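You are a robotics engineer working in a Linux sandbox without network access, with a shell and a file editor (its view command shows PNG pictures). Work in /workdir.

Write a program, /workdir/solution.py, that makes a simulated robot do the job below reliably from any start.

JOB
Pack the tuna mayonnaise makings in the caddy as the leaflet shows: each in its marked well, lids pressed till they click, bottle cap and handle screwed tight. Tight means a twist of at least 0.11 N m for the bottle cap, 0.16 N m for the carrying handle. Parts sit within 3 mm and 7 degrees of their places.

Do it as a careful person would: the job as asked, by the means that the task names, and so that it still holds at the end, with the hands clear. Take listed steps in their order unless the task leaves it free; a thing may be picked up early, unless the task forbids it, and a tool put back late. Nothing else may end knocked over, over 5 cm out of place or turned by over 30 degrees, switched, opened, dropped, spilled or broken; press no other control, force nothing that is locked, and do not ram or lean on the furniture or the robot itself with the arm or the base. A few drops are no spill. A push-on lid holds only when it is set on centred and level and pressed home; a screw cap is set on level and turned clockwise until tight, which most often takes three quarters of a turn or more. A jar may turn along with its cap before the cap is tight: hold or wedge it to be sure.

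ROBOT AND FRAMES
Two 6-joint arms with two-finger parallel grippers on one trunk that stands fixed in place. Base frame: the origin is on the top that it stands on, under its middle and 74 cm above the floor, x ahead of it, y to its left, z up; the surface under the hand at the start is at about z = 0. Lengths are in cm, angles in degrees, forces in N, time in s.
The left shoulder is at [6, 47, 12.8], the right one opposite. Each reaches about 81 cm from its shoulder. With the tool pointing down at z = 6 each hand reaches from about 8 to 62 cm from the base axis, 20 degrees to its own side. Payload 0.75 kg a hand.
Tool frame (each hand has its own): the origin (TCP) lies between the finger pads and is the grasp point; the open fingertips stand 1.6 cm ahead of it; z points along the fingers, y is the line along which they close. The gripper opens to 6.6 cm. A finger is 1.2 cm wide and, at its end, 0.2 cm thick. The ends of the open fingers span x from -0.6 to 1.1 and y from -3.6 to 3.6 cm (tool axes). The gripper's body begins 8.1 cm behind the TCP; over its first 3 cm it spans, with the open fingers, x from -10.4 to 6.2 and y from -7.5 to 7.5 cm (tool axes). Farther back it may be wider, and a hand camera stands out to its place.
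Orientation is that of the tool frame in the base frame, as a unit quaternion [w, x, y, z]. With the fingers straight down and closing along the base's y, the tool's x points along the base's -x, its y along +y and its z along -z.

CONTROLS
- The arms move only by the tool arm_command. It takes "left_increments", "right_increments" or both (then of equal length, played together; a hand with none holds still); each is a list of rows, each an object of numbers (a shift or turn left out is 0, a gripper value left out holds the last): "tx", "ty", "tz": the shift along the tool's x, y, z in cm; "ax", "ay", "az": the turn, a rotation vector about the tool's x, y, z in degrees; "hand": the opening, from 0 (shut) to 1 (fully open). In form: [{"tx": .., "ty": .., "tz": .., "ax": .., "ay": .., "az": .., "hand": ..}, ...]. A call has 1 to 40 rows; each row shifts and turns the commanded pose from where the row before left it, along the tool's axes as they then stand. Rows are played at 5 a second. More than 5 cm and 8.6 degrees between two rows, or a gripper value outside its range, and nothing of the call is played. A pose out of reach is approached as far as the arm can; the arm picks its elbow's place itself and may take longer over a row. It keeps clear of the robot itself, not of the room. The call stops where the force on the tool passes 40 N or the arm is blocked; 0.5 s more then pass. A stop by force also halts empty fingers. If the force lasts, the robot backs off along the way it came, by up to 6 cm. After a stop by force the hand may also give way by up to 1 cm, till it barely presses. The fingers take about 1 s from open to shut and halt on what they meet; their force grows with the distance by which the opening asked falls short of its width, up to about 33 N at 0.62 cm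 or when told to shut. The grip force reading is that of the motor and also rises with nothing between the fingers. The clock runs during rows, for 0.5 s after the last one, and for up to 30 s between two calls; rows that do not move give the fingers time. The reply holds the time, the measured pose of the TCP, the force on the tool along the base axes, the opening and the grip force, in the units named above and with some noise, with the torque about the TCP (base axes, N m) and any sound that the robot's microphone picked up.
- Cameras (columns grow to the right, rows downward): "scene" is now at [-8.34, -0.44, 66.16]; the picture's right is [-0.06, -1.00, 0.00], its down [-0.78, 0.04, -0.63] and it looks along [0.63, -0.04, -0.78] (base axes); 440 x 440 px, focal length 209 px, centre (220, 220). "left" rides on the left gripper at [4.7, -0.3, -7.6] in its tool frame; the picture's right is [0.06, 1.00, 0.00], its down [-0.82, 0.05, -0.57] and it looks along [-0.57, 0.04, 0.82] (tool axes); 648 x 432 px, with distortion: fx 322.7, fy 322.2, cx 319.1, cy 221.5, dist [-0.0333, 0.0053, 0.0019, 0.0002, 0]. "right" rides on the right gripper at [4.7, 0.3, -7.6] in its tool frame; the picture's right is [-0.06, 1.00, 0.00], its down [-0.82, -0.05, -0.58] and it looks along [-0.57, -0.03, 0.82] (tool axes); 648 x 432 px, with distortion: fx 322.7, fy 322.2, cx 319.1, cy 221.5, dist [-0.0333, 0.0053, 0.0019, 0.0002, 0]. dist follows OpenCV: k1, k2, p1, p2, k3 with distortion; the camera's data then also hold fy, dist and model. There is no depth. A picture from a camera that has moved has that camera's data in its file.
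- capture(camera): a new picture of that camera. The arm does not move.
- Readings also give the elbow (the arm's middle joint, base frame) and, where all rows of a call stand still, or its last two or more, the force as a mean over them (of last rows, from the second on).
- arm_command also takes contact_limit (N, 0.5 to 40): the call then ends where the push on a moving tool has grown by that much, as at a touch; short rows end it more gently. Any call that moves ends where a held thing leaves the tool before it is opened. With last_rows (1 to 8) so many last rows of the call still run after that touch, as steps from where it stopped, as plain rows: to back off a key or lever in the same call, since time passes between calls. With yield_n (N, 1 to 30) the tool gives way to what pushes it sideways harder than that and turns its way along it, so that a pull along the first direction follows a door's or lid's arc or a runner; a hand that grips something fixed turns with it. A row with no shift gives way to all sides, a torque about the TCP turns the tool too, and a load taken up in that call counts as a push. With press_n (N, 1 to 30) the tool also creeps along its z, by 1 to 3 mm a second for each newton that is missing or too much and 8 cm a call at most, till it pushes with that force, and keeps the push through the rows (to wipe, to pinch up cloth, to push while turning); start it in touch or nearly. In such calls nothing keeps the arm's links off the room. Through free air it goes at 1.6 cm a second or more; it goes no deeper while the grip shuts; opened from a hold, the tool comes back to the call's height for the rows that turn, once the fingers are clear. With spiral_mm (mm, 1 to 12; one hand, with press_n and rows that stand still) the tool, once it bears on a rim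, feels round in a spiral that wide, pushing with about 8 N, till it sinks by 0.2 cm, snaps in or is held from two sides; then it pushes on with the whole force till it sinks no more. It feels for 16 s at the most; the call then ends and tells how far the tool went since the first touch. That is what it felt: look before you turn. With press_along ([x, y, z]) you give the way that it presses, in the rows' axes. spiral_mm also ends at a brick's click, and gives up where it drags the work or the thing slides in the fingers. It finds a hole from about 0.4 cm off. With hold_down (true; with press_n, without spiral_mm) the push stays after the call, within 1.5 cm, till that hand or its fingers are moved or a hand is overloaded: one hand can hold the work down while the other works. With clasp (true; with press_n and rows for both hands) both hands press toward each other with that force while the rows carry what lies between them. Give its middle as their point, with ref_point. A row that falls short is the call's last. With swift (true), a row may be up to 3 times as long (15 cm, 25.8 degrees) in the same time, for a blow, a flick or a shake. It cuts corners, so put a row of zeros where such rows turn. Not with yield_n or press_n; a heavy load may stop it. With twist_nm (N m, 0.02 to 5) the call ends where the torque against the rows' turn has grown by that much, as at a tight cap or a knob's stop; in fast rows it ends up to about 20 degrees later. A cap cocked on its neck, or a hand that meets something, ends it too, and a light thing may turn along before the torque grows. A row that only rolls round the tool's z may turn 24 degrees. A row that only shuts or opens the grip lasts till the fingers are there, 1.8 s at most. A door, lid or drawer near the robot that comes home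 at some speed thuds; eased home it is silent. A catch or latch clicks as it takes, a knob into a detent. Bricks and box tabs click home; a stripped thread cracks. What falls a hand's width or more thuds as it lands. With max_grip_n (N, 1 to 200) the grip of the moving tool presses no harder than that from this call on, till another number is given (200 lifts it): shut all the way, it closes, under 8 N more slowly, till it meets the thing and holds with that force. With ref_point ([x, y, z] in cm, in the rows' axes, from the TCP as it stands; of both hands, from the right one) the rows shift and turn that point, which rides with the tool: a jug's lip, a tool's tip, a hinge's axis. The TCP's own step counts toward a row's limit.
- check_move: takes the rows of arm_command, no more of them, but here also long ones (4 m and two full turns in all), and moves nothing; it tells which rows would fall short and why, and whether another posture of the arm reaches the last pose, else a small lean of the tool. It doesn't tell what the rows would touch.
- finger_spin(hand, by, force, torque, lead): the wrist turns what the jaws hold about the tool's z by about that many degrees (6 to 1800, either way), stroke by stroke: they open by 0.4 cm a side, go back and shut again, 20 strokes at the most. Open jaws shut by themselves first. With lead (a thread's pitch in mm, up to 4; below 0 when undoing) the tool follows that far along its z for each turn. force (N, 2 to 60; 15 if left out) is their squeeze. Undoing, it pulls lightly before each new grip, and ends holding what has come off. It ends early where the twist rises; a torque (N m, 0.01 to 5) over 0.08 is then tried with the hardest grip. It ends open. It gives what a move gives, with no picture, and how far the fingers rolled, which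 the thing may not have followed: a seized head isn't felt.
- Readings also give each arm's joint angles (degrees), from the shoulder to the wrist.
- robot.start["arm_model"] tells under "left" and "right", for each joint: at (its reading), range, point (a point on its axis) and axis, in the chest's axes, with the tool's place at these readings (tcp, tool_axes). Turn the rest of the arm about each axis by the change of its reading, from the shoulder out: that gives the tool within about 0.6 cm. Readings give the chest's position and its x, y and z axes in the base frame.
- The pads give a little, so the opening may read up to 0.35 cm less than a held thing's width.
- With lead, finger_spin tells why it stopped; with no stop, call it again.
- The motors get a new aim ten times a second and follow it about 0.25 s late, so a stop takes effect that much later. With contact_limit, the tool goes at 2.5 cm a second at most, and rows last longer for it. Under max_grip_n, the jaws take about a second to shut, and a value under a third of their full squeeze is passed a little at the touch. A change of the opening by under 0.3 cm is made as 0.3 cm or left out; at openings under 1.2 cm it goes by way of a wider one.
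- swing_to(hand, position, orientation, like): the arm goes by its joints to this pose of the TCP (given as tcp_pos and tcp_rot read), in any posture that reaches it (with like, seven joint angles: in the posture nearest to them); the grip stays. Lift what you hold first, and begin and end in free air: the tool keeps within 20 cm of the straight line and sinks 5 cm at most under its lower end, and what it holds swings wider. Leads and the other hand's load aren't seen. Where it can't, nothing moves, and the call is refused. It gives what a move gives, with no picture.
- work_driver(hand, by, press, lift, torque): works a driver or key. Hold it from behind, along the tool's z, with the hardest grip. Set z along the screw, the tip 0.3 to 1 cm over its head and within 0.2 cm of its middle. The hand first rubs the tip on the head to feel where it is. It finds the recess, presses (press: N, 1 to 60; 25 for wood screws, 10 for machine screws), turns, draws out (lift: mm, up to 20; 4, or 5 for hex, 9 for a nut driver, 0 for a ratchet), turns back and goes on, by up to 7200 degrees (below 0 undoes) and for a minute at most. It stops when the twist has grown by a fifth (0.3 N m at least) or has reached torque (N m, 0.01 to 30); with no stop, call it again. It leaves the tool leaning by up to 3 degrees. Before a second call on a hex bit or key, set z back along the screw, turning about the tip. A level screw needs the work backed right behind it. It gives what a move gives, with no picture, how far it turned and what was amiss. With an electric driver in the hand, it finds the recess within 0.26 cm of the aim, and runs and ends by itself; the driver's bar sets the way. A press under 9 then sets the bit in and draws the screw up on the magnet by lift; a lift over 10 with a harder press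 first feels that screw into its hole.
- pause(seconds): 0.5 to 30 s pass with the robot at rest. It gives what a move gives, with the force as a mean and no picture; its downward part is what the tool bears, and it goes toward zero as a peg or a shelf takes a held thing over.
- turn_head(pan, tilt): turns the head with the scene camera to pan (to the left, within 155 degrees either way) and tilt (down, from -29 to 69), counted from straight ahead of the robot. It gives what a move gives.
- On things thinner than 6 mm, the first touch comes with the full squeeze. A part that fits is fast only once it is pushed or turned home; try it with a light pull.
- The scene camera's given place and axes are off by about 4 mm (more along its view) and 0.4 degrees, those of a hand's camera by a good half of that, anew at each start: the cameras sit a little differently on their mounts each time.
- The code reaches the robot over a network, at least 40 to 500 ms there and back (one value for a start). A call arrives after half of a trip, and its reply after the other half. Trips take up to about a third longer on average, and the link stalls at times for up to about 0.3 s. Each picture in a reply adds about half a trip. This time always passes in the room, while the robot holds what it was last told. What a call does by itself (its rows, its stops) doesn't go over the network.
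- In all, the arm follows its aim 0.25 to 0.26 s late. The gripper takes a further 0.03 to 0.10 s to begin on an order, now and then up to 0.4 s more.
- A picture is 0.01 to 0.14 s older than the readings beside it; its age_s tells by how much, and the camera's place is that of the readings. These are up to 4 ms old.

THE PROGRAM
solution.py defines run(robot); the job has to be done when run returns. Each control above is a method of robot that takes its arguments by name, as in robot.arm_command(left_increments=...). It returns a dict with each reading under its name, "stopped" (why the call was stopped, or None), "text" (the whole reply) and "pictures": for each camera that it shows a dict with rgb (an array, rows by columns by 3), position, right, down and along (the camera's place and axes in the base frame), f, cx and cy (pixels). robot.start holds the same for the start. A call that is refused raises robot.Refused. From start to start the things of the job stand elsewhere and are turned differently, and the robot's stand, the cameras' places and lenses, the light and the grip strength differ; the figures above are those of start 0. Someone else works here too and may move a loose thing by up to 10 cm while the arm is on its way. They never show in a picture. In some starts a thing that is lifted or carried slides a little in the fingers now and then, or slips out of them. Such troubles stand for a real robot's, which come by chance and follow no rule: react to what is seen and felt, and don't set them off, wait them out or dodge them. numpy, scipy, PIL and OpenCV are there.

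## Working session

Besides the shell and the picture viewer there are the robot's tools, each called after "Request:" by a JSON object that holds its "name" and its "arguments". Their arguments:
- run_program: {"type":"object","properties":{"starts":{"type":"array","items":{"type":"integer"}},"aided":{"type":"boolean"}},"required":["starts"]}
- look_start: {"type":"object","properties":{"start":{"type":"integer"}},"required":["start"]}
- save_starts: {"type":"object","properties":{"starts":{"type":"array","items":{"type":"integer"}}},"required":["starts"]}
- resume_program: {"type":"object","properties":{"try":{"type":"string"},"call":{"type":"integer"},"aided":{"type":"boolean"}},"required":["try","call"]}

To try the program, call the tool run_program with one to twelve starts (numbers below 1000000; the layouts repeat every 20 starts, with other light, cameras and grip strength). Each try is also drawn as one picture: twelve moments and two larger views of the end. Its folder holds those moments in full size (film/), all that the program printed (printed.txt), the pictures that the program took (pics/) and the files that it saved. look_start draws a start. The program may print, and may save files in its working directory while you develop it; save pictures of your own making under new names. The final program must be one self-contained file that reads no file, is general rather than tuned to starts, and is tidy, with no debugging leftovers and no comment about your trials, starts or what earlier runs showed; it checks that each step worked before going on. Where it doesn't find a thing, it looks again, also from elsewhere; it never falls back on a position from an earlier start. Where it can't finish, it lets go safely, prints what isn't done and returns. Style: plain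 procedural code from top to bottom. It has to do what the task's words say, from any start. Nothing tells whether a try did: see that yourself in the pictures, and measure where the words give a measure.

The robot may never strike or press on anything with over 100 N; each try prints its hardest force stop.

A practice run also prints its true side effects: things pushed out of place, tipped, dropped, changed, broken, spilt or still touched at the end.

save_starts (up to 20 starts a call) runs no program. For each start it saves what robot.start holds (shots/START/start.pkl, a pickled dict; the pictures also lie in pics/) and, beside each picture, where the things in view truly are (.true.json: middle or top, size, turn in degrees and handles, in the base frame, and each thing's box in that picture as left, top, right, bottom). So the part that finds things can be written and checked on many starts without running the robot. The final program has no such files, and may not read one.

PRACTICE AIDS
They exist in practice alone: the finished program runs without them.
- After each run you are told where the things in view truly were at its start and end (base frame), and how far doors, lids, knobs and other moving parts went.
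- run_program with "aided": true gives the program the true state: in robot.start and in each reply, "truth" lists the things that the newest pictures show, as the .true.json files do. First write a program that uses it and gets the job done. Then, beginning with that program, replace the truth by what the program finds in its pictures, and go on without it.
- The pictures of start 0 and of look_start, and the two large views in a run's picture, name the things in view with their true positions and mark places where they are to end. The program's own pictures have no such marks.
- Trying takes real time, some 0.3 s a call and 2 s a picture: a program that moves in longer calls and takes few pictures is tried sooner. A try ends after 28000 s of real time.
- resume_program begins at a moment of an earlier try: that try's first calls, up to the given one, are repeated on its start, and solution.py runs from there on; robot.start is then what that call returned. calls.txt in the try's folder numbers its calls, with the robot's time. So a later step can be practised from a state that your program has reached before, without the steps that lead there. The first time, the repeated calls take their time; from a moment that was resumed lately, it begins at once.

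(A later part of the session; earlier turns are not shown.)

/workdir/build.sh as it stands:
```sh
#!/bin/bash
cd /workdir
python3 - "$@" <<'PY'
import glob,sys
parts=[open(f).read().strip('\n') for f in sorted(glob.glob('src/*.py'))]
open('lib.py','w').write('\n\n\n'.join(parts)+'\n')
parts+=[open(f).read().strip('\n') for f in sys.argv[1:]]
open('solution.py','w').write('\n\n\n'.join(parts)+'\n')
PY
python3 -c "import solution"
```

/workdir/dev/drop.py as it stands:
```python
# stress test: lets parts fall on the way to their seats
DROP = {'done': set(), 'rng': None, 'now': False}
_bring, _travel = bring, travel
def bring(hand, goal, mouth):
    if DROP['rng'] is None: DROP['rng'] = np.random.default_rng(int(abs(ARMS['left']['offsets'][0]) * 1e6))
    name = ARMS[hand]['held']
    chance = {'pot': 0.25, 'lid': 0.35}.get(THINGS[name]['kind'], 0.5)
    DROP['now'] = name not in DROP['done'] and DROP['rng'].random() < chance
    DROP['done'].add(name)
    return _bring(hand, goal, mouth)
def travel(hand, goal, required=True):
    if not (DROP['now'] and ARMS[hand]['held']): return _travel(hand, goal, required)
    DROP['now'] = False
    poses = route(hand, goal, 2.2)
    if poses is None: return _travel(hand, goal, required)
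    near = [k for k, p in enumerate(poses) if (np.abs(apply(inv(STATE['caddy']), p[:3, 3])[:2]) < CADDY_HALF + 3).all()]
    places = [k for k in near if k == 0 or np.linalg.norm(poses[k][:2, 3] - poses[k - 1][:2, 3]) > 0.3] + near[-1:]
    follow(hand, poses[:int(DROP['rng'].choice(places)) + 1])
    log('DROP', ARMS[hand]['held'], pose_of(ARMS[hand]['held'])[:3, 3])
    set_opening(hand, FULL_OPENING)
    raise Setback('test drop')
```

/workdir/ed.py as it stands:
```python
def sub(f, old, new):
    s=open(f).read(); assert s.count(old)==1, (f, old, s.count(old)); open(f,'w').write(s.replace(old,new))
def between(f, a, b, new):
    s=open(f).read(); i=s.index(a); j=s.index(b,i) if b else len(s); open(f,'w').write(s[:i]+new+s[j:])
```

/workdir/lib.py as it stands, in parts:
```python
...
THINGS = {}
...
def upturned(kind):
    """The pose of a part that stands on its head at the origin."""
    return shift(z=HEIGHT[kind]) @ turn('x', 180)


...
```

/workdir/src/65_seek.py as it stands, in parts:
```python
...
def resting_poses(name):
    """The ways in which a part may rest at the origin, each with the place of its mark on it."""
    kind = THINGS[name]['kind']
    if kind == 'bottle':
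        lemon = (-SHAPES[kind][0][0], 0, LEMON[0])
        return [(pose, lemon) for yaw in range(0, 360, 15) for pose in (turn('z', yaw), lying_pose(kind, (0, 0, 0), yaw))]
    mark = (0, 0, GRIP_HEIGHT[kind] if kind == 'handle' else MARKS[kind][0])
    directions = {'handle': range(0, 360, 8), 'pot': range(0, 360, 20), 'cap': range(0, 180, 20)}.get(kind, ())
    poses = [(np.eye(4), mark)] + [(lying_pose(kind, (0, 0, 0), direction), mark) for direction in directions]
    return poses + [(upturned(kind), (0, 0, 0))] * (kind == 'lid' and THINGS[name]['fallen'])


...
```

```bash
cd /workdir && python3 - <<'E'
from ed import sub
sub('src/65_seek.py',"""    return poses + [(upturned(kind), (0, 0, 0))] * (kind == 'lid' and THINGS[name]['fallen'])""","""    return poses + ([(upturned(kind), (0, 0, 0))] if kind == 'lid' and THINGS[name]['fallen'] else [])""")
E
grep -n "\] \* (" src/*.py; for s in 120 121 122 123 125; do echo "#### $s"; grep -nE "DROP|Setback|LOSE|locate|found|identify .* [14] |STOP|heard: (?!snap)" runs/037_start$s/log.txt | grep -v "identify .* 12 " | cut -c1-200; done
```

```text
src/20_geometry.py:90:    return ELBOW_OUT + SIDE[hand] * (turn('z', SIDE[hand] * q[0]) @ turn('y', q[1]) @ shift(*UPPER_ARM))[1, 3]
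src/30_motion.py:46:    change = SIDE[hand] * (inverse(hand, end) - inverse(hand, start))
src/30_motion.py:119:    return SIDE[hand] * (read_joints(hand)[5] - before), bool(reply['stopped'])
src/45_world.py:29:        listed += [('wall', shift(y=SIDE[hand] * (HAND_OUT + 20)), (200, 20, 0, 0, 200))]
src/50_edges.py:24:    points = start + ((np.arange(count) + 0.5) / count)[:, None] * (end - start)
src/52_parts.py:91:    return unit(eye - end)[2] * (1 if top else -1) > 0.25 and hollow != (top == hollow_top)
src/52_parts.py:100:        doubt = (trial is not result) * (2 + 0.3 * turned + result['agree'] * (0.05 + 0.25 * moved + 0.02 * turned))
src/52_parts.py:101:        return trial['agree'] * (1.5 - 0.5 / max(trial['share'], 0.4)) - doubt
src/55_travel.py:10:            pose = shift(0.25 * (q[1] < 0), 0.25 * SIDE[hand] * (q[1] >= 0)) @ pose
src/55_travel.py:53:            best = (gap, sum((leg + leg[-1:] * (len(leg) > 1) for leg in (rise, across, descent)), []))
src/65_seek.py:99:            sight = point + np.linspace(0, 0.6, 14)[:, None] * (view['camera'][:3, 3] - point)
src/65_seek.py:147:    on_peg = [STATE['table'] @ shift(*PEG, BOARD_TOP)] * (name == 'handle')
src/75_handle.py:99:    return [upturned(kind)] if stance == 'upturned' else [np.eye(4)] + [turn('z', 45)] * (kind == 'bottle')
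#### 120
94:[196] DROP tomato [27.44  5.44  8.99]
95:[197] >> Setback: test drop.
97:[198] LOSE 63/0.88/0.00 tomato true [31.8, 16.2, 6.2] t1 | err [ -4.12 -10.56   5.26] tilt 0.6
99:[209] identify tomato 4 0.53 [26.17  4.88  6.63]
100:[209] locate tomato 4 0.75 (array([26.99,  4.81,  5.67]), 55)
101:[209] found tomato true [27.1, 5.0, 5.6] t54 | err [0.04 0.01 0.07] tilt 54.7
141:[286] DROP lid 1 [ 29.2  -15.61  11.68]
142:[287] >> Setback: test drop.
144:[288] LOSE 79/0.80/0.00 lid 1 true [40.0, -22.0, 1.8] t0 | err [-10.61   6.67  10.49] tilt 1.0
#### 121
30:[65] identify handle 1 0.26 [23.97  5.71 10.75]
31:[67] identify handle 1 0.26 [49.08  6.27  2.48]
32:[69] identify handle 1 0.52 [ 59.47 -15.03   1.56]
33:[71] identify handle 1 0.37 [50.19  0.54  1.28]
34:[73] identify handle 1 0.31 [27.2  35.16  2.4 ]
35:[75] identify handle 1 0.29 [43.99 29.37  2.48]
36:[77] identify handle 1 0.78 [47.43  1.66  2.55]
37:[77] found handle true [47.4, 1.7, 2.4] t86 | err [-0.14  0.03  0.12] tilt 85.7
45:[88] DROP mayonnaise [38.26  1.24  9.12]
46:[89] >> Setback: test drop.
48:[90] LOSE 57/0.84/0.00 mayonnaise true [38.3, 14.7, 6.4] t1 | err [ -0.07 -13.54   5.19] tilt 0.6
50:[101] identify mayonnaise 4 0.36 [38.33  1.14  6.52]
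51:[101] locate mayonnaise 4 0.74 (array([38.36,  1.16,  6.64]), 0)
52:[101] found mayonnaise true [38.3, 1.2, 6.6] t0 | err [-0.06 -0.    0.04] tilt 0.1
88:[166] STOP arm_command stopped in row 4 (left hand): the held thing left the tool; the commanded pose is now the measured one
89:[166] >> Setback: the left hand was stopped in row 4 (left hand): the held thing left the tool; the commanded pose is now the measured one.
91:[167] LOSE 65/0.92/0.00 cucumber true [49.2, 34.1, 6.2] t1 | err [-0.21 -0.    4.9 ] tilt 0.7
94:[175] locate cucumber 2 0.86 (array([48.72, 32.48,  3.49]), 0)
95:[175] found cucumber true [48.8, 32.5, 3.6] t0 | err [-0.25  0.04 -0.11] tilt 0.1
218:[403] DROP lid 2 [27.54 -3.34 11.35]
219:[404] >> Setback: test drop.
221:[405] LOSE 86/0.86/0.00 lid 2 true [27.6, -11.5, 7.0] t0 | err [-0.14  8.34  5.01] tilt 1.4
#### 122
60:[125] LOSE 9/0.09/0.00 cucumber true [29.9, 31.8, 3.6] t0 | err [ 8.7   1.58 -0.06] tilt 0.6
61:[125] >> Setback: the cucumber is not where it was.
65:[133] locate cucumber 2 0.74 (array([30.3 , 31.41,  3.82]), 1)
66:[133] found cucumber true [29.9, 31.8, 3.6] t0 | err [-0.22 -0.01  0.22] tilt 0.6
73:[144] DROP cucumber [ 28.29 -11.68   8.19]
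74:[145] >> Setback: test drop.
76:[146] LOSE 58/0.82/0.00 cucumber true [29.9, 31.9, 6.5] t0 | err [ -2.26 -43.29   4.12] tilt 1.6
78:[158] identify cucumber 4 0.68 [ 27.5  -12.84   6.56]
79:[158] locate cucumber 4 0.78 (array([ 27.11, -12.05,   5.67]), 54)
80:[158] found cucumber true [26.9, -11.7, 5.6] t54 | err [-0.07  0.01  0.07] tilt 53.7
200:[377] DROP lid 2 [27.85 -3.34 11.33]
201:[378] >> Setback: test drop.
203:[379] LOSE 93/0.89/0.00 lid 2 true [27.5, 5.4, 7.0] t0 | err [-0.04 -8.38  4.94] tilt 0.7
#### 123
36:[75] DROP mayonnaise [40.24  4.25  8.92]
37:[76] >> Setback: test drop.
39:[77] LOSE 65/0.93/0.00 mayonnaise true [48.6, 31.4, 6.0] t1 | err [ -7.92 -28.39   5.38] tilt 1.0
41:[88] identify mayonnaise 4 0.79 [41.99  4.85  6.71]
42:[88] locate mayonnaise 4 0.43 False
43:[91] identify mayonnaise 1 0.64 [42.06  4.81  6.72]
44:[93] identify mayonnaise 1 0.65 [42.17  5.08  6.58]
45:[93] found mayonnaise true [42.0, 3.8, 6.6] t2 | err [ 0.01  0.19 -0.15] tilt 0.5
83:[174] DROP cucumber [29.99 -0.13  8.09]
84:[175] >> Setback: test drop.
86:[176] LOSE 55/0.80/0.00 cucumber true [37.0, 33.7, 6.4] t1 | err [ -6.62 -34.79   4.08] tilt 1.5
88:[188] identify cucumber 4 0.77 [30.18 -0.26  6.44]
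89:[188] locate cucumber 4 0.59 (array([30.07, -0.31,  6.39]), 0)
90:[188] found cucumber true [29.8, -1.0, 6.6] t0 | err [ 0.    0.01 -0.21] tilt 0.0
140:[282] DROP lid 3 [36.75 12.7  11.68]
141:[283] >> Setback: test drop.
143:[284] LOSE 84/0.84/0.00 lid 3 true [35.0, 24.0, 4.6] t0 | err [  1.96 -12.11   7.69] tilt 0.2
#### 125
50:[105] DROP olive [ 33.85 -11.01  10.03]
51:[106] >> Setback: test drop.
53:[107] LOSE 61/0.86/0.00 olive true [27.4, -33.6, 6.5] t1 | err [ 6.43 22.76  5.89] tilt 1.0
55:[118] identify olive 4 0.45 [ 27.5  -15.68   6.51]
56:[118] locate olive 4 0.84 (array([ 27.9 , -15.89,   5.67]), 133)
57:[118] found olive true [28.1, -15.9, 5.7] t133 | err [-0.03 -0.01 -0.03] tilt 133.3
81:[167] LOSE 5/0.05/0.01 cucumber true [27.4, 24.7, 3.6] t0 | err [ 3.97  5.26 -0.23] tilt 0.4
82:[167] >> Setback: the cucumber is not where it was.
85:[179] identify cucumber 4 0.88 [26.93 24.45  3.39]
86:[179] locate cucumber 4 0.75 (array([26.89, 24.72,  3.58]), 0)
87:[179] found cucumber true [27.4, 24.7, 3.6] t0 | err [ 0.16  0.02 -0.02] tilt 0.2
99:[208] STOP arm_command stopped in row 8 (left hand): it sank and bears again, or is held from two sides; the commanded pose is now the measured one
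110:[225] DROP tuna [ 23.45 -23.81  10.15]
111:[226] >> Setback: test drop.
113:[227] LOSE 49/0.68/0.00 tuna true [22.8, -25.6, 6.7] t0 | err [0.7  1.88 5.85] tilt 0.3
115:[238] identify tuna 4 0.66 [ 23.36 -23.79   3.45]
116:[238] locate tuna 4 0.73 (array([ 23.42, -23.79,   3.28]), 0)
117:[238] found tuna true [23.5, -23.7, 3.6] t0 | err [-0.   -0.05 -0.32] tilt 0.3
171:[348] STOP arm_command stopped in row 16 (right hand): the held thing left the tool; the commanded pose is now the measured one
173:[348] >> Setback: the right hand was stopped in row 16 (right hand): the held thing left the tool; the commanded pose is now the measured one.
175:[349] LOSE 94/0.91/0.00 lid 4 true [50.2, -33.8, 3.8] t1 | err [-12.23   9.05   8.7 ] tilt 0.9grep: warning: ? at start of expression
grep: warning: ? at start of expression
grep: warning: ? at start of expression
grep: warning: ? at start of expression
grep: warning: ? at start of expression
```

```bash
cd /workdir && sed -i "s/{'pot': 0.25, 'lid': 0.35}/{'pot': 0.08, 'lid': 0.3}/" dev/drop.py && ./build.sh dev/log.py dev/drop.py
```

```text
(no output)
```

Request:
{"name": "run_program", "arguments": {"starts": [126,127,128,129,130,131], "aided": true}}

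```text
start 126: the program ran to its end; ended at 1417 s after 662 calls; force stops 0; side effects: caddy cap on the floor; picture: runs/038_start126/film.png
truly, at the start (base frame, cm): red tomato pot middle [31.6, 18.2, 3.6], turned 84.0 degrees; yellow tuna pot middle [24.5, -31.3, 3.6], turned -71.0 degrees; green cucumber pot middle [45.2, 34.2, 3.6], turned -39.0 degrees; purple olive pot middle [36.8, -39.9, 3.6], turned -44.0 degrees; blue mayonnaise pot middle [33.1, 30.8, 3.6], turned -84.0 degrees; lemon juice bottle middle [49.1, 2.2, 5.5], turned -88.0 degrees; pot lid middle [48.6, -39.3, 1.8], turned 131.0 degrees; pot lid middle [28.0, -22.6, 1.8], turned 120.0 degrees; pot lid middle [40.0, 25.0, 1.8], turned -90.0 degrees; pot lid middle [55.8, 27.5, 0.6], turned -32.0 degrees; pot lid middle [45.4, -30.1, 1.8], turned -63.0 degrees; bottle cap middle [35.8, -29.2, 2.1], turned 169.0 degrees; carrying handle middle [45.3, -7.8, 2.5], turned -110.0 degrees; wooden caddy middle [31.8, -3.0, 3.4], turned -90.0 degrees; makings board middle [36.0, -3.0, 1.4], turned -90.0 degrees; caddy leaflet middle [63.0, -3.0, 13.3], turned -90.0 degrees
truly, at the end (base frame, cm): red tomato pot middle [27.6, 5.6, 4.8], turned 73.0 degrees; yellow tuna pot middle [27.5, -3.1, 4.8], turned -54.0 degrees; green cucumber pot middle [27.6, -11.4, 4.8], turned -90.0 degrees; purple olive pot middle [37.7, 5.6, 4.8], turned 6.0 degrees; blue mayonnaise pot middle [37.7, -3.0, 4.8], turned -115.0 degrees; lemon juice bottle middle [37.8, -11.5, 6.7], turned -90.0 degrees; pot lid middle [27.5, -3.1, 7.0], turned -178.0 degrees; pot lid middle [27.6, -11.4, 7.0], turned 117.0 degrees; pot lid middle [37.7, 5.6, 7.0], turned -121.0 degrees; pot lid middle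 [27.6, 5.6, 7.0], turned -63.0 degrees; pot lid middle [37.7, -3.0, 7.0], turned -32.0 degrees; carrying handle middle [45.8, -8.0, 2.5], turned -31.0 degrees; small orange t-shirt middle [17.2, 71.8, 3.2], its own corners (two of the hem, then the upper outer ends) [[25.1, 72.3, 0.1], [17.9, 71.5, 0.1], [12.2, 81.7, 0.1], [22.6, 64.1, 0.1]], the middle of its top edge [8.8, 74.1, 0.5], 20% lying open; wooden caddy middle [31.8, -3.0, 3.4], turned -90.0 degrees
Setback: test drop.
Setback: test drop.
Setback: the cap is not where it was.
Setback: the cap is not where it was.
Setback: the fingers did not shut on the cap as they should.
Setback: the cap is not where it was.
Setback: the fingers did not shut on the cap as they should.
Setback: the cap is not where it was.
Setback: the cap is not where it was.
Not done: the cap on the bottle, the handle on its stud.

start 127: the program ran to its end; ended at 2574 s after 954 calls; force stops 0; side effects: none; picture: runs/038_start127/film.png
truly, at the start (base frame, cm): red tomato pot middle [32.0, 16.0, 3.6], turned -90.0 degrees; yellow tuna pot middle [26.0, -22.0, 3.6], turned 18.0 degrees; green cucumber pot middle [28.3, 24.1, 3.6], turned 87.0 degrees; purple olive pot middle [42.6, -38.7, 3.6], turned 95.0 degrees; blue mayonnaise pot middle [37.2, 25.5, 3.6], turned -86.0 degrees; lemon juice bottle middle [54.6, 26.6, 4.3], turned 123.0 degrees; pot lid middle [23.5, -31.7, 1.8], turned 100.0 degrees; pot lid middle [51.3, -33.2, 1.7], turned -157.0 degrees; pot lid middle [45.2, 27.7, 1.8], turned -133.0 degrees; pot lid middle [47.7, -3.0, 1.8], turned -114.0 degrees; pot lid middle [36.6, -26.4, 1.8], turned -116.0 degrees; bottle cap middle [30.0, -32.1, 2.1], turned 3.0 degrees; carrying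 handle middle [47.1, -11.8, 2.5], turned 50.0 degrees; wooden caddy middle [31.8, -3.0, 3.4], turned -90.0 degrees; makings board middle [36.0, -3.0, 1.4], turned -90.0 degrees; caddy leaflet middle [63.2, -3.6, 13.3], turned -90.0 degrees
truly, at the end (base frame, cm): red tomato pot middle [27.5, 5.4, 4.8], turned -100.0 degrees; yellow tuna pot middle [27.3, -2.5, 5.5], turned 61.0 degrees; green cucumber pot middle [27.4, -11.6, 4.8], turned 66.0 degrees; purple olive pot middle [37.7, 5.5, 4.8], turned 145.0 degrees; blue mayonnaise pot middle [37.7, -2.9, 4.8], turned -116.0 degrees; lemon juice bottle middle [54.6, 26.6, 4.3], turned 123.0 degrees; pot lid middle [23.5, -31.7, 1.8], turned 100.0 degrees; pot lid middle [51.4, -33.2, 1.7], turned -157.0 degrees; pot lid middle [37.7, 5.5, 7.1], turned -156.0 degrees; pot lid middle [47.7, -3.0, 1.8], turned -114.0 degrees; pot lid middle [36.6, -26.4, 1.8], turned -116.0 degrees; bottle cap middle [30.0, -32.1, 2.1], turned 3.0 degrees; carrying handle middle [47.1, -11.8, 2.5], turned 49.0 degrees; small orange t-shirt middle [17.2, 71.8, 3.2], its own corners (two of the hem, then the upper outer ends) [[25.1, 72.3, 0.1], [17.9, 71.5, 0.1], [12.2, 81.7, 0.1], [22.6, 64.1, 0.1]], the middle of its top edge [8.8, 74.1, 0.5], 20% lying open
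Setback: test drop.
Setback: test drop.
Setback: the lid 2 was not found.
Setback: the lid 2 is not where it was.
Setback: the lid 2 was not found.
Setback: the lid 2 is not where it was.
Setback: the lid 2 was not found.
Setback: no hand can get at the lid 2.
Setback: the lid 2 is not where it was.
Not done: the lid on the olive pot, the lid on the cucumber pot, the lid on the tomato pot, the lid on the mayonnaise pot, the lid on the tuna pot, the bottle in its well, the cap on the bottle, the handle on its stud.

start 128: the program ran to its end; ended at 1395 s after 720 calls; force stops 0; side effects: none; picture: runs/038_start128/film.png
truly, at the start (base frame, cm): red tomato pot middle [32.1, 31.4, 3.6], turned -178.0 degrees; yellow tuna pot middle [28.8, -24.5, 3.6], turned -123.0 degrees; green cucumber pot middle [29.6, 15.4, 3.6], turned -44.0 degrees; purple olive pot middle [23.7, -33.4, 3.6], turned 130.0 degrees; blue mayonnaise pot middle [48.0, 26.7, 3.6], turned 127.0 degrees; lemon juice bottle middle [39.6, 27.0, 5.5], turned -59.0 degrees; pot lid middle [40.0, -22.0, 1.8], turned -90.0 degrees; pot lid middle [38.9, -34.0, 1.8], turned 29.0 degrees; pot lid middle [47.1, 8.3, 1.8], turned 16.0 degrees; pot lid middle [44.3, 18.9, 1.8], turned 173.0 degrees; pot lid middle [47.8, -22.0, 1.8], turned -90.0 degrees; bottle cap middle [50.3, -33.1, 2.1], turned 88.0 degrees; carrying handle middle [48.4, -6.1, 2.4], turned 22.0 degrees; wooden caddy middle [31.8, -3.0, 3.4], turned -90.0 degrees; makings board middle [36.0, -3.0, 1.4], turned -90.0 degrees; caddy leaflet middle [63.0, -3.0, 13.3], turned -90.0 degrees
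truly, at the end (base frame, cm): red tomato pot middle [27.5, 5.5, 4.8], turned 145.0 degrees; yellow tuna pot middle [27.6, -3.0, 4.8], turned -104.0 degrees; green cucumber pot middle [27.5, -11.6, 4.8], turned -61.0 degrees; purple olive pot middle [37.7, 5.4, 4.8], turned -80.0 degrees; blue mayonnaise pot middle [37.8, -3.2, 4.8], turned 96.0 degrees; lemon juice bottle middle [39.6, 27.0, 5.5], turned -59.0 degrees; pot lid middle [40.1, -22.0, 1.8], turned -90.0 degrees; pot lid middle [39.0, -34.0, 1.8], turned 29.0 degrees; pot lid middle [27.3, 5.3, 7.8], turned 84.0 degrees; pot lid middle [37.7, 5.4, 7.0], turned -130.0 degrees; pot lid middle [27.5, -11.6, 7.0], turned -62.0 degrees; bottle cap middle [50.4, -33.1, 2.1], turned 88.0 degrees; carrying handle middle [48.6, -6.3, 2.4], turned -18.0 degrees; small orange t-shirt middle [17.2, 71.8, 3.2], its own corners (two of the hem, then the upper outer ends) [[25.1, 72.3, 0.1], [17.9, 71.5, 0.1], [12.2, 81.7, 0.1], [22.6, 64.1, 0.1]], the middle of its top edge [8.8, 74.1, 0.5], 20% lying open; wooden caddy middle [31.8, -3.1, 3.4], turned -90.0 degrees
Setback: test drop.
Setback: the lid 2 could not be taken in a useful grip.
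Setback: test drop.
Setback: the lid 4 did not click on the tomato pot.
Setback: the lid 4 did not click on the tomato pot.
Setback: the lid 4 did not click on the tomato pot.
Setback: the lid 4 did not click on the tomato pot.
Setback: the lid 4 did not click on the tomato pot.
Setback: the lid 4 did not click on the tomato pot.
Setback: the lid 4 did not click on the tomato pot.
Not done: the lid on the tomato pot, the lid on the mayonnaise pot, the lid on the tuna pot, the bottle in its well, the cap on the bottle, the handle on its stud.

start 129: the program ran to its end; ended at 697 s after 320 calls; force stops 0; side effects: none; picture: runs/038_start129/film.png
truly, at the start (base frame, cm): red tomato pot middle [49.8, 33.2, 3.6], turned 71.0 degrees; yellow tuna pot middle [35.0, -33.1, 3.6], turned -78.0 degrees; green cucumber pot middle [37.4, 34.1, 3.6], turned 130.0 degrees; purple olive pot middle [22.2, -28.1, 3.6], turned -46.0 degrees; blue mayonnaise pot middle [33.9, 14.5, 3.6], turned -105.0 degrees; lemon juice bottle middle [47.6, 17.7, 5.5], turned 31.0 degrees; pot lid middle [45.3, -32.7, 1.8], turned 174.0 degrees; pot lid middle [25.0, -37.7, 1.8], turned 170.0 degrees; pot lid middle [47.6, -0.2, 1.8], turned 164.0 degrees; pot lid middle [48.6, 10.5, 1.8], turned -178.0 degrees; pot lid middle [47.8, -22.0, 1.8], turned -90.0 degrees; bottle cap middle [47.4, -39.2, 2.1], turned -3.0 degrees; carrying handle middle [48.6, -9.3, 2.4], turned -76.0 degrees; wooden caddy middle [31.7, -3.0, 3.4], turned -90.0 degrees; makings board middle [36.0, -3.0, 1.4], turned -90.0 degrees; caddy leaflet middle [63.0, -3.0, 13.3], turned -90.0 degrees
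truly, at the end (base frame, cm): red tomato pot middle [14.6, 0.0, 2.4], turned 106.0 degrees; yellow tuna pot middle [27.5, -3.1, 4.8], turned -47.0 degrees; green cucumber pot middle [27.5, -11.6, 4.8], turned 43.0 degrees; purple olive pot middle [37.7, 5.6, 4.8], turned -165.0 degrees; blue mayonnaise pot middle [37.8, -3.0, 4.8], turned -115.0 degrees; lemon juice bottle middle [47.3, 18.1, 5.5], turned 24.0 degrees; pot lid middle [45.3, -32.7, 1.8], turned 174.0 degrees; pot lid middle [25.0, -37.7, 1.8], turned 170.0 degrees; pot lid middle [47.6, -0.2, 1.8], turned 164.0 degrees; pot lid middle [48.6, 10.5, 1.8], turned -178.0 degrees; pot lid middle [47.8, -22.0, 1.8], turned -90.0 degrees; bottle cap middle [47.4, -39.2, 2.1], turned -3.0 degrees; carrying handle middle [48.6, -9.3, 2.4], turned -77.0 degrees; small orange t-shirt middle [17.2, 71.8, 3.2], its own corners (two of the hem, then the upper outer ends) [[25.1, 72.3, 0.1], [17.9, 71.5, 0.1], [12.3, 81.7, 0.1], [22.7, 64.1, 0.1]], the middle of its top edge [8.8, 74.1, 0.5], 20% lying open; wooden caddy middle [31.8, -3.0, 3.4], turned -90.0 degrees
Setback: test drop.
Setback: test drop.
Setback: the left hand has no clear way.
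Setback: the left hand has no clear way.
Setback: the left hand has no clear way.
Setback: the left hand has no clear way.
Setback: the left hand has no clear way.
Setback: the left hand has no clear way.
Setback: the left hand has no clear way.
Not done: the tomato pot in its well, the lid on the olive pot, the lid on the cucumber pot, the lid on the tomato pot, the lid on the mayonnaise pot, the lid on the tuna pot, the bottle in its well, the cap on the bottle, the handle on its stud.

start 130: the program ran to its end; ended at 1979 s after 806 calls; force stops 0; side effects: none; picture: runs/038_start130/film.png
truly, at the start (base frame, cm): red tomato pot middle [30.0, 15.8, 3.6], turned 93.0 degrees; yellow tuna pot middle [47.4, -16.3, 3.6], turned 179.0 degrees; green cucumber pot middle [32.0, 25.0, 3.6], turned -90.0 degrees; purple olive pot middle [50.2, -37.2, 3.6], turned 73.0 degrees; blue mayonnaise pot middle [41.4, 18.0, 3.6], turned 20.0 degrees; lemon juice bottle middle [54.0, 28.5, 4.3], turned 64.0 degrees; pot lid middle [24.9, -21.6, 1.8], turned -165.0 degrees; pot lid middle [23.7, -36.0, 1.8], turned 163.0 degrees; pot lid middle [45.8, 31.7, 1.8], turned -115.0 degrees; pot lid middle [47.3, 7.3, 1.8], turned -153.0 degrees; pot lid middle [37.2, -40.2, 1.8], turned 144.0 degrees; bottle cap middle [39.6, -30.6, 2.1], turned 59.0 degrees; carrying handle middle [48.2, 15.3, 2.5], turned 115.0 degrees; wooden caddy middle [31.7, -3.0, 3.4], turned -90.0 degrees; makings board middle [36.0, -3.0, 1.4], turned -90.0 degrees; caddy leaflet middle [63.0, -3.0, 13.3], turned -90.0 degrees
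truly, at the end (base frame, cm): red tomato pot middle [27.6, 5.5, 4.8], turned 83.0 degrees; yellow tuna pot middle [27.6, -2.9, 4.8], turned -177.0 degrees; green cucumber pot middle [27.6, -11.5, 4.8], turned -112.0 degrees; purple olive pot middle [37.7, 5.6, 4.8], turned 73.0 degrees; blue mayonnaise pot middle [37.8, -3.1, 4.8], turned 0.0 degrees; lemon juice bottle middle [54.0, 28.5, 4.3], turned 64.0 degrees; pot lid middle [24.9, -21.6, 1.8], turned -165.0 degrees; pot lid middle [23.7, -36.0, 1.8], turned 163.0 degrees; pot lid middle [37.7, 5.6, 7.1], turned -130.0 degrees; pot lid middle [47.3, 7.3, 1.8], turned -153.0 degrees; pot lid middle [37.2, -40.2, 1.8], turned 144.0 degrees; bottle cap middle [39.6, -30.6, 2.1], turned 59.0 degrees; carrying handle middle [48.1, 15.2, 2.5], turned 176.0 degrees; small orange t-shirt middle [17.2, 71.8, 3.2], its own corners (two of the hem, then the upper outer ends) [[25.1, 72.3, 0.1], [17.9, 71.5, 0.1], [12.3, 81.7, 0.1], [22.7, 64.1, 0.1]], the middle of its top edge [8.8, 74.1, 0.5], 20% lying open; wooden caddy middle [31.8, -3.0, 3.4], turned -90.0 degrees
Setback: the olive does not enter its well.
Setback: the olive does not enter its well.
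Setback: the cucumber is not where it was.
Setback: the right hand was stopped in row 8 (right hand): the held thing left the tool; the commanded pose is now the measured one.
Setback: test drop.
Setback: the lid 1 is not where it was.
Setback: the lid 1 is not where it was.
Setback: no hand can get at the lid 1.
Setback: no hand can get at the lid 1.
Setback: no hand can get at the lid 1.
Setback: no hand can get at the lid 1.
Setback: the lid 1 is not where it was.
Not done: the lid on the olive pot, the lid on the cucumber pot, the lid on the tomato pot, the lid on the mayonnaise pot, the lid on the tuna pot, the bottle in its well, the cap on the bottle, the handle on its stud.

start 131: the program ran to its end; ended at 554 s after 260 calls; force stops 0; side effects: none; picture: runs/038_start131/film.png
truly, at the start (base frame, cm): red tomato pot middle [32.0, 16.0, 3.6], turned -90.0 degrees; yellow tuna pot middle [26.8, -20.0, 3.6], turned -81.0 degrees; green cucumber pot middle [34.3, 34.0, 3.6], turned -21.0 degrees; purple olive pot middle [33.1, -29.8, 3.6], turned 34.0 degrees; blue mayonnaise pot middle [55.0, 25.9, 2.4], turned 110.0 degrees; lemon juice bottle middle [48.0, 28.5, 5.5], turned 83.0 degrees; pot lid middle [43.7, -23.8, 1.8], turned -157.0 degrees; pot lid middle [36.8, -38.1, 1.8], turned 88.0 degrees; pot lid middle [33.3, 23.3, 1.8], turned -177.0 degrees; pot lid middle [45.8, 14.2, 1.8], turned -93.0 degrees; pot lid middle [24.2, -37.3, 1.8], turned 108.0 degrees; bottle cap middle [43.0, -41.0, 2.1], turned 93.0 degrees; carrying handle middle [46.0, 2.6, 2.5], turned -87.0 degrees; wooden caddy middle [31.8, -3.0, 3.4], turned -90.0 degrees; makings board middle [36.0, -3.0, 1.4], turned -90.0 degrees; caddy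 leaflet middle [63.0, -3.0, 13.3], turned -90.0 degrees
truly, at the end (base frame, cm): red tomato pot middle [32.0, 16.0, 3.6], turned -90.0 degrees; yellow tuna pot middle [14.7, 0.0, 2.4], turned -141.0 degrees; green cucumber pot middle [27.6, -11.6, 4.8], turned -70.0 degrees; purple olive pot middle [37.8, 5.6, 4.8], turned 64.0 degrees; blue mayonnaise pot middle [37.7, -3.1, 4.8], turned 40.0 degrees; lemon juice bottle middle [48.0, 28.5, 5.5], turned 83.0 degrees; pot lid middle [43.7, -23.8, 1.8], turned -157.0 degrees; pot lid middle [36.8, -38.1, 1.8], turned 88.0 degrees; pot lid middle [33.3, 23.3, 1.8], turned -177.0 degrees; pot lid middle [45.8, 14.2, 1.8], turned -93.0 degrees; pot lid middle [24.2, -37.3, 1.8], turned 108.0 degrees; bottle cap middle [43.0, -41.0, 2.1], turned 93.0 degrees; carrying handle middle [45.5, 2.6, 2.5], turned -166.0 degrees; wooden caddy middle [31.8, -3.0, 3.4], turned -90.0 degrees; makings board middle [36.0, -3.0, 1.4], turned -90.0 degrees
Setback: test drop.
Setback: the fingers did not shut on the tuna as they should.
Setback: the left hand has no clear way.
Setback: the left hand has no clear way.
Setback: the left hand has no clear way.
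Setback: the left hand has no clear way.
Setback: the left hand has no clear way.
Setback: the left hand has no clear way.
Setback: the left hand has no clear way.
Setback: the left hand has no clear way.
Setback: the left hand has no clear way.
Setback: the left hand has no clear way.
Setback: the left hand has no clear way.
Setback: the left hand has no clear way.
Setback: the left hand has no clear way.
Setback: the left hand has no clear way.
Not done: the tuna pot in its well, the tomato pot in its well, the lid on the olive pot, the lid on the cucumber pot, the lid on the tomato pot, the lid on the mayonnaise pot, the lid on the tuna pot, the bottle in its well, the cap on the bottle, the handle on its stud.
```

```bash
cd /workdir; for s in 129 131; do echo "#### $s"; tac runs/038_start$s/log.txt | awk '/== pack_in_well/{print; exit} {print}' | tac | cut -c1-170 | head -50; done
```

```text
#### 129
[220] == pack_in_well tomato cpu 36 t 460
[220] pick left tomato lean 0
[224] look 85/0.90/0.90 tomato true [49.8, 33.2, 3.6] t0 | err [-0.27  0.11 -0.  ] tilt 0.2
[227] look 86/0.83/0.83 tomato true [49.8, 33.2, 3.6] t0 | err [-0.27  0.09 -0.08] tilt 0.2
[232] squeeze 4.72 [1.9, -0.3, 0.8] 15.2
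[232] closed 4.72 q [18.7 25.5 87.2 -2.5 66.3 -2.5]
[234] grip 63/0.83/0.00 tomato true [49.6, 33.2, 6.6] t0 | err [-0.25  0.1  -0.19] tilt 0.5
[235] DROP tomato [31.43 10.74  8.8 ]
[236] >> Setback: test drop.
[236] -- regroup
[237] LOSE 63/0.83/0.00 tomato true [49.6, 33.2, 6.6] t0 | err [-18.11 -22.71   4.66] tilt 1.5
[239] search tomato
[248] identify tomato 4 0.92 [43.59 13.54  3.53]
[248] locate tomato 4 0.58 (array([43.69, 13.5 ,  3.55]), 91)
[248] found tomato true [43.6, 13.2, 3.6] t90 | err [ 0.03  0.12 -0.05] tilt 91.4
[248] pick left tomato lean 90
[252] look 54/0.77/0.77 tomato true [43.6, 13.2, 3.6] t90 | err [-0.05  0.15 -0.02] tilt 91.7
[259] look 62/0.79/0.79 tomato true [43.5, 13.2, 3.6] t90 | err [-0.12  0.18 -0.06] tilt 90.7
[262] squeeze 4.7 [-1.2, 2.2, 1.1] 12.4
[262] closed 4.7 q [ 47.9  24.7  93.5 -20.7  48.  -39.7]
[264] grip 43/0.74/0.00 tomato true [43.7, 13.2, 5.9] t90 | err [-0.15  0.15 -0.07] tilt 90.9
[264] reversed False
[264] -- hand_over tomato
[271] passing 61/0.62/0.00 tilt 2
[276] squeeze 4.7 [0.4, -0.3, 1.3] 11.8
[276] closed 4.7 q [80.1 28.4 68.9 -2.9 85.3 70.2]
[277] -- end_hand_over
[282] grip 66/0.88/0.00 tomato true [29.5, -42.2, 22.2] t178 | err [-0.25 -0.01 -0.09] tilt 2.1
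[282] reversed True
[282] -- set_aside right
[282] -- put_down right
[284] grip 41/0.66/0.00 tomato true [15.3, -0.1, 4.6] t179 | err [-0.03  0.11 -0.03] tilt 178.8
[288] look 61/0.78/0.78 tomato mine [15.12 -0.11  2.43] tilt 179.9
[288] pick left tomato lean 143
[294] look 66/0.85/0.85 tomato mine [15.1  -0.23  2.48] tilt 180.0
[298] look 59/0.97/0.97 tomato mine [15.1  -0.31  2.45] tilt 178.0
[300] squeeze 4.7 [-2.2, 2.7, 0.3] 14.7
[300] closed 4.7 q [  83.6   14.6  117.2  -35.1   12.6 -137.3]
[302] grip 34/1.00/0.00 tomato true [15.0, 0.1, 4.9] t179 | err [ 0.05 -0.1   0.03] tilt 178.6
[302] reversed False
[302] -- hand_over tomato
[302] >> Setback: the left hand has no clear way.
[302] -- regroup
[304] -- hand_over tomato
[304] >> Setback: the left hand has no clear way.
[304] -- regroup
[306] -- hand_over tomato
[306] >> Setback: the left hand has no clear way.
[306] -- regroup
[308] -- hand_over tomato
#### 131
[158] == pack_in_well tuna cpu 42 t 331
[158] pick right tuna lean 0
[162] look 70/0.69/0.69 tuna true [26.8, -20.0, 3.6] t0 | err [-0.12  0.01 -0.24] tilt 0.5
[166] look 79/0.76/0.76 tuna true [26.8, -20.0, 3.6] t0 | err [-0.1  -0.02 -0.11] tilt 0.6
[170] squeeze 4.74 [0.5, 1.3, 3.5] 12.5
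[170] closed 4.74 q [ 53.9   6.  117.5  -2.4  55.4  -9.3]
[172] grip 56/0.78/0.00 tuna true [26.4, -20.3, 6.1] t1 | err [-0.12 -0.04 -0.06] tilt 0.3
[173] DROP tuna [26.85 -9.45 10.28]
[174] >> Setback: test drop.
[174] -- regroup
[175] LOSE 56/0.78/0.00 tuna true [26.4, -20.3, 6.1] t1 | err [ 0.73 10.81  6.55] tilt 0.4
[177] search tuna
[186] identify tuna 4 0.53 [26.42 -3.63  6.56]
[186] locate tuna 4 0.66 (array([26.99, -3.59,  5.73]), 55)
[186] found tuna true [27.4, -3.7, 5.7] t126 | err [-0.08 -0.02  0.03] tilt 54.8
[186] pick right tuna lean 28
[190] look 54/0.84/0.83 tuna true [27.4, -3.7, 5.7] t126 | err [-0.01  0.07 -0.07] tilt 55.4
[196] look 50/0.69/0.69 tuna true [27.4, -3.7, 5.7] t126 | err [-0.03  0.01  0.01] tilt 55.2
[201] squeeze 4.74 [-0.4, -3.0, 0.4] 12.2
[201] closed 4.74 q [ 64.   11.1 112.7  -0.7  24.7 139.8]
[203] grip 47/0.78/0.00 tuna true [27.4, -3.7, 8.2] t127 | err [0.03 0.05 0.08] tilt 54.0
[203] reversed True
[203] -- set_aside right
[203] -- put_down right
[206] grip 43/0.74/0.00 tuna true [14.4, 0.0, 5.2] t178 | err [ 0.   -0.01  0.09] tilt 179.0
[210] look 71/0.91/0.91 tuna true [14.7, 0.0, 2.4] t180 | err [ 0.05  0.08 -0.01] tilt 179.5
[210] pick left tuna lean 143
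[214] look 63/0.81/0.81 tuna true [14.7, 0.0, 2.4] t180 | err [ 0.07  0.02 -0.01] tilt 179.6
[230] look 56/1.00/1.00 tuna true [14.7, 0.0, 2.4] t180 | err [ 0.05 -0.04 -0.02] tilt 178.3
[235] squeeze 0.0 [0.1, -19.8, -2.0] 4.0
[235] >> Setback: the fingers did not shut on the tuna as they should.
[235] -- regroup
[238] pick left tuna lean 143
[239] >> Setback: the left hand has no clear way.
[239] -- regroup
[242] pick left tuna lean 143
[243] >> Setback: the left hand has no clear way.
[243] -- regroup
[246] pick left tuna lean 143
[247] >> Setback: the left hand has no clear way.
[247] -- regroup
[248] pick left tuna lean 180
[249] >> Setback: the left hand has no clear way.
[249] -- regroup
[250] pick left tuna lean 180
[251] >> Setback: the left hand has no clear way.
[251] -- regroup
[252] pick left tuna lean 180
[253] >> Setback: the left hand has no clear way.
[253] == clear_away cpu 67 t 540
```

```bash
cd /workdir && for s in 127 130; do echo "#### $s"; awk '/== close_pot/{f=1} f' runs/038_start$s/log.txt | grep -v "identify .* 1 0" | cut -c1-170 | head -48; done; grep -B12 -A12 "does not enter" runs/038_start130/log.txt | cut -c1-170 | head -50
```

```text
#### 127
[264] == close_pot olive cpu 44 t 547
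[264] pick left lid 2 lean 0
[267] look 103/0.94/0.94 lid 2 true [45.2, 27.7, 1.8] t0 | err [ 0.32 -0.01 -0.01] tilt 1.5
[270] look 101/0.89/0.89 lid 2 true [45.2, 27.7, 1.8] t0 | err [ 0.34 -0.01  0.02] tilt 0.4
[272] squeeze 5.44 [0.4, -0.7, 6.0] 24.6
[272] closed 5.44 q [24.8 23.1 97.3  4.7 57.7 -4.4]
[274] grip 85/0.86/0.00 lid 2 true [44.9, 27.9, 4.2] t1 | err [ 0.32 -0.06 -0.01] tilt 0.9
[275] DROP lid 2 [37.63  5.8  11.66]
[276] >> Setback: test drop.
[276] -- regroup
[277] LOSE 85/0.86/0.00 lid 2 true [47.7, -3.0, 1.8] t0 | err [-9.74  8.6  10.46] tilt 1.2
[279] search lid 2
[288] identify lid 2 4 0.46 [37.21 -9.71  4.87]
[288] locate lid 2 4 0.33 False
[377] identify lid 2 4 0.32 [ 50.65 -29.43   1.85]
[377] locate lid 2 4 0.31 False
[377] >> Setback: the lid 2 was not found.
[377] -- regroup
[380] search lid 2
[389] identify lid 2 4 0.44 [37.19 -9.74  4.87]
[389] locate lid 2 4 0.30 False
[469] found lid 2 true [47.7, -3.0, 1.8] t0 | err [  3.7  -14.27  -0.27] tilt 32.3
[469] pick right lid 2 lean 30
[473] LOSE 19/0.26/0.26 lid 2 true [47.7, -3.0, 1.8] t0 | err [  3.7  -14.27  -0.27] tilt 32.3
[473] >> Setback: the lid 2 is not where it was.
[473] -- regroup
[476] search lid 2
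[486] identify lid 2 4 0.36 [47.99 -7.18  1.77]
[486] locate lid 2 4 0.21 False
[568] identify lid 2 2 0.27 [ 50.81 -17.29   1.8 ]
[568] locate lid 2 2 0.29 False
[568] >> Setback: the lid 2 was not found.
[568] -- regroup
[569] search lid 2
[578] identify lid 2 4 0.29 [47.97 -7.18  1.8 ]
[578] locate lid 2 4 0.22 False
[654] found lid 2 true [37.7, 5.5, 7.1] t0 | err [ 0.55 -9.74 -1.24] tilt 171.2
[654] pick left lid 2 lean 143
[657] LOSE 47/0.43/0.11 lid 2 true [37.7, 5.5, 7.1] t0 | err [ 0.55 -9.74 -1.24] tilt 171.2
[657] >> Setback: the lid 2 is not where it was.
[657] -- regroup
[660] search lid 2
[670] identify lid 2 4 0.30 [ 37.14 -12.11   4.77]
[670] locate lid 2 4 0.24 False
[764] identify lid 2 2 0.36 [ 51.61 -16.16   1.7 ]
[764] locate lid 2 2 0.33 False
[764] >> Setback: the lid 2 was not found.
[764] -- regroup
#### 130
[302] == close_pot olive cpu 44 t 568
[302] pick left lid 1 lean 0
[305] look 104/0.92/0.92 lid 1 true [45.8, 31.7, 1.8] t0 | err [ 0.04 -0.01 -0.02] tilt 1.6
[308] look 111/0.97/0.97 lid 1 true [45.8, 31.7, 1.8] t0 | err [-0.01  0.    0.  ] tilt 0.3
[312] squeeze 5.47 [-0.2, 0.9, 1.8] 33.1
[312] closed 5.47 q [20.8 22.  98.8  0.7 58.4 -8.1]
[314] grip 90/0.90/0.00 lid 1 true [45.4, 31.8, 4.2] t1 | err [ 0.04 -0.01  0.01] tilt 0.8
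[315] DROP lid 1 [37.84  5.63 11.77]
[316] >> Setback: test drop.
[316] -- regroup
[317] LOSE 90/0.90/0.00 lid 1 true [47.3, 7.3, 1.8] t0 | err [-9.56 -1.77 10.64] tilt 0.8
[319] search lid 1
[328] identify lid 1 4 0.43 [38.76 -9.75  4.82]
[328] locate lid 1 4 0.38 False
[359] found lid 1 true [47.3, 7.3, 1.8] t0 | err [4.71 9.48 0.11] tilt 37.6
[359] pick left lid 1 lean 30
[363] LOSE 16/0.16/0.16 lid 1 true [47.3, 7.3, 1.8] t0 | err [4.71 9.48 0.11] tilt 37.6
[363] >> Setback: the lid 1 is not where it was.
[363] -- regroup
[366] search lid 1
[375] identify lid 1 4 0.36 [53.16 27.44  1.32]
[375] locate lid 1 4 0.22 False
[449] found lid 1 true [37.2, -40.2, 1.8] t0 | err [13.96 20.54 -0.09] tilt 38.5
[449] pick right lid 1 lean 30
[453] LOSE 9/0.08/0.08 lid 1 true [37.2, -40.2, 1.8] t0 | err [13.96 20.54 -0.09] tilt 38.5
[453] >> Setback: the lid 1 is not where it was.
[453] -- regroup
[456] search lid 1
[466] identify lid 1 4 0.33 [53.21 26.84  1.44]
[466] locate lid 1 4 0.24 False
[540] found lid 1 true [37.2, -40.2, 1.8] t0 | err [14.98 20.48 -0.93] tilt 39.6
[540] LOSE 9/0.08/0.08 lid 1 true [37.2, -40.2, 1.8] t0 | err [14.98 20.48 -0.93] tilt 39.6
[540] >> Setback: no hand can get at the lid 1.
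[540] -- regroup
[541] search lid 1
[551] identify lid 1 4 0.30 [51.06  2.63  1.77]
[551] locate lid 1 4 0.19 False
[600] found lid 1 true [37.2, -40.2, 1.8] t0 | err [16.52 17.79 -1.52] tilt 30.6
[600] LOSE 9/0.08/0.08 lid 1 true [37.2, -40.2, 1.8] t0 | err [16.52 17.79 -1.52] tilt 30.6
[600] >> Setback: no hand can get at the lid 1.
[600] -- regroup
[601] search lid 1
[610] identify lid 1 4 0.34 [53.15 27.04  1.51]
[610] locate lid 1 4 0.28 False
[686] found lid 1 true [37.2, -40.2, 1.8] t0 | err [16.22 19.14 -1.89] tilt 37.8
[686] LOSE 9/0.08/0.08 lid 1 true [37.2, -40.2, 1.8] t0 | err [16.22 19.14 -1.89] tilt 37.8
[686] >> Setback: no hand can get at the lid 1.
[686] -- regroup
[98] look 94/0.90/0.90 olive true [50.2, -37.2, 3.6] t0 | err [ 0.09  0.08 -0.  ] tilt 0.7
[101] squeeze 4.55 [-0.5, -0.2, 0.0] 11.5
[101] closed 4.55 q [ 12.4  14.1 108.    0.1  38.5   9.6]
[103] grip 57/0.85/0.00 olive true [49.9, -37.1, 6.1] t1 | err [ 0.22  0.11 -0.05] tilt 1.5
[105] grip 17/0.33/0.00 olive true [38.2, 5.2, 8.8] t1 | err [-0.01  0.17  1.65] tilt 1.3
[105] caddy 37/0.97/0.00 [-0.1   0.03  0.01  0.   -0.   -0.07]
[107] grip 4/0.11/0.00 olive true [37.6, 5.4, 5.5] t0 | err [-0.05  0.14  1.72] tilt 0.7
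[114] lower 1.35 False [0.03 0.2  1.67]
[116] grip 3/0.09/0.00 olive true [37.6, 5.3, 5.1] t8 | err [-0.22 -0.18  1.66] tilt 0.8
[124] lower 1.35 False [0.15 0.04 1.69]
[125] press 3  [4.6, 5.5, 4.6] [5.89 8.13 4.32]
[126] press 5 {'spiral_mm': 4} [3.6, 3.9, 8.6] [5.87 8.24 4.07]
[126] >> Setback: the olive does not enter its well.
[126] -- regroup
[130] grip 13/0.23/0.00 olive true [37.3, 5.8, 10.3] t4 | err [-0.06 -0.01  1.42] tilt 0.4
[130] caddy 78/0.91/0.00 [-0.06  0.02  0.03  0.   -0.   -0.04]
[132] grip 7/0.18/0.00 olive true [37.8, 5.6, 6.2] t4 | err [-0.05 -0.03  1.43] tilt 0.2
[140] lower 1.35 False [-0.07 -0.04  2.  ]
[142] grip 3/0.09/0.00 olive true [37.5, 5.4, 5.3] t3 | err [-0.06 -0.01  1.45] tilt 0.5
[150] lower 1.35 False [-0.17  0.24  1.41]
[151] press 3  [2.4, 4.6, 4.1] [5.95 8.07 4.04]
[152] press 5 {'spiral_mm': 4} [-2.8, -4.3, 5.4] [5.96 8.13 3.88]
[152] >> Setback: the olive does not enter its well.
[152] -- regroup
[156] grip 18/0.35/0.00 olive true [37.6, 5.4, 8.9] t1 | err [0.04 0.13 1.25] tilt 1.1
[156] caddy 54/1.00/0.00 [-0.04  0.05  0.01  0.   -0.    0.  ]
[158] grip 19/0.46/0.00 olive true [37.6, 5.5, 4.9] t1 | err [ 0.26  0.08 -0.17] tilt 6.6
[165] lower 1.35 True [ 0.07 -0.19  1.21]
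[167] press 3  [-0.7, 0.8, 0.6] [5.   8.39 4.37]
[170] caddy 99/0.99/0.00 [-0.02  0.05 -0.    0.02  0.    0.01]
[170] inspect 48/0.86/0.00 olive true [37.7, 5.6, 4.8] t0 | err [-0.13  0.02  0.03] tilt 2.0 beside 0.19 above 0.03 lean 2.0
[170] == pack_in_well cucumber cpu 34 t 335
[170] pick left cucumber lean 20
[174] look 80/0.77/0.77 cucumber true [32.0, 25.0, 3.6] t0 | err [ 0.07 -0.05 -0.21] tilt 0.3
[179] LOSE 5/0.05/0.00 cucumber true [25.7, 23.9, 3.6] t0 | err [ 6.37  1.04 -0.21] tilt 0.3
```

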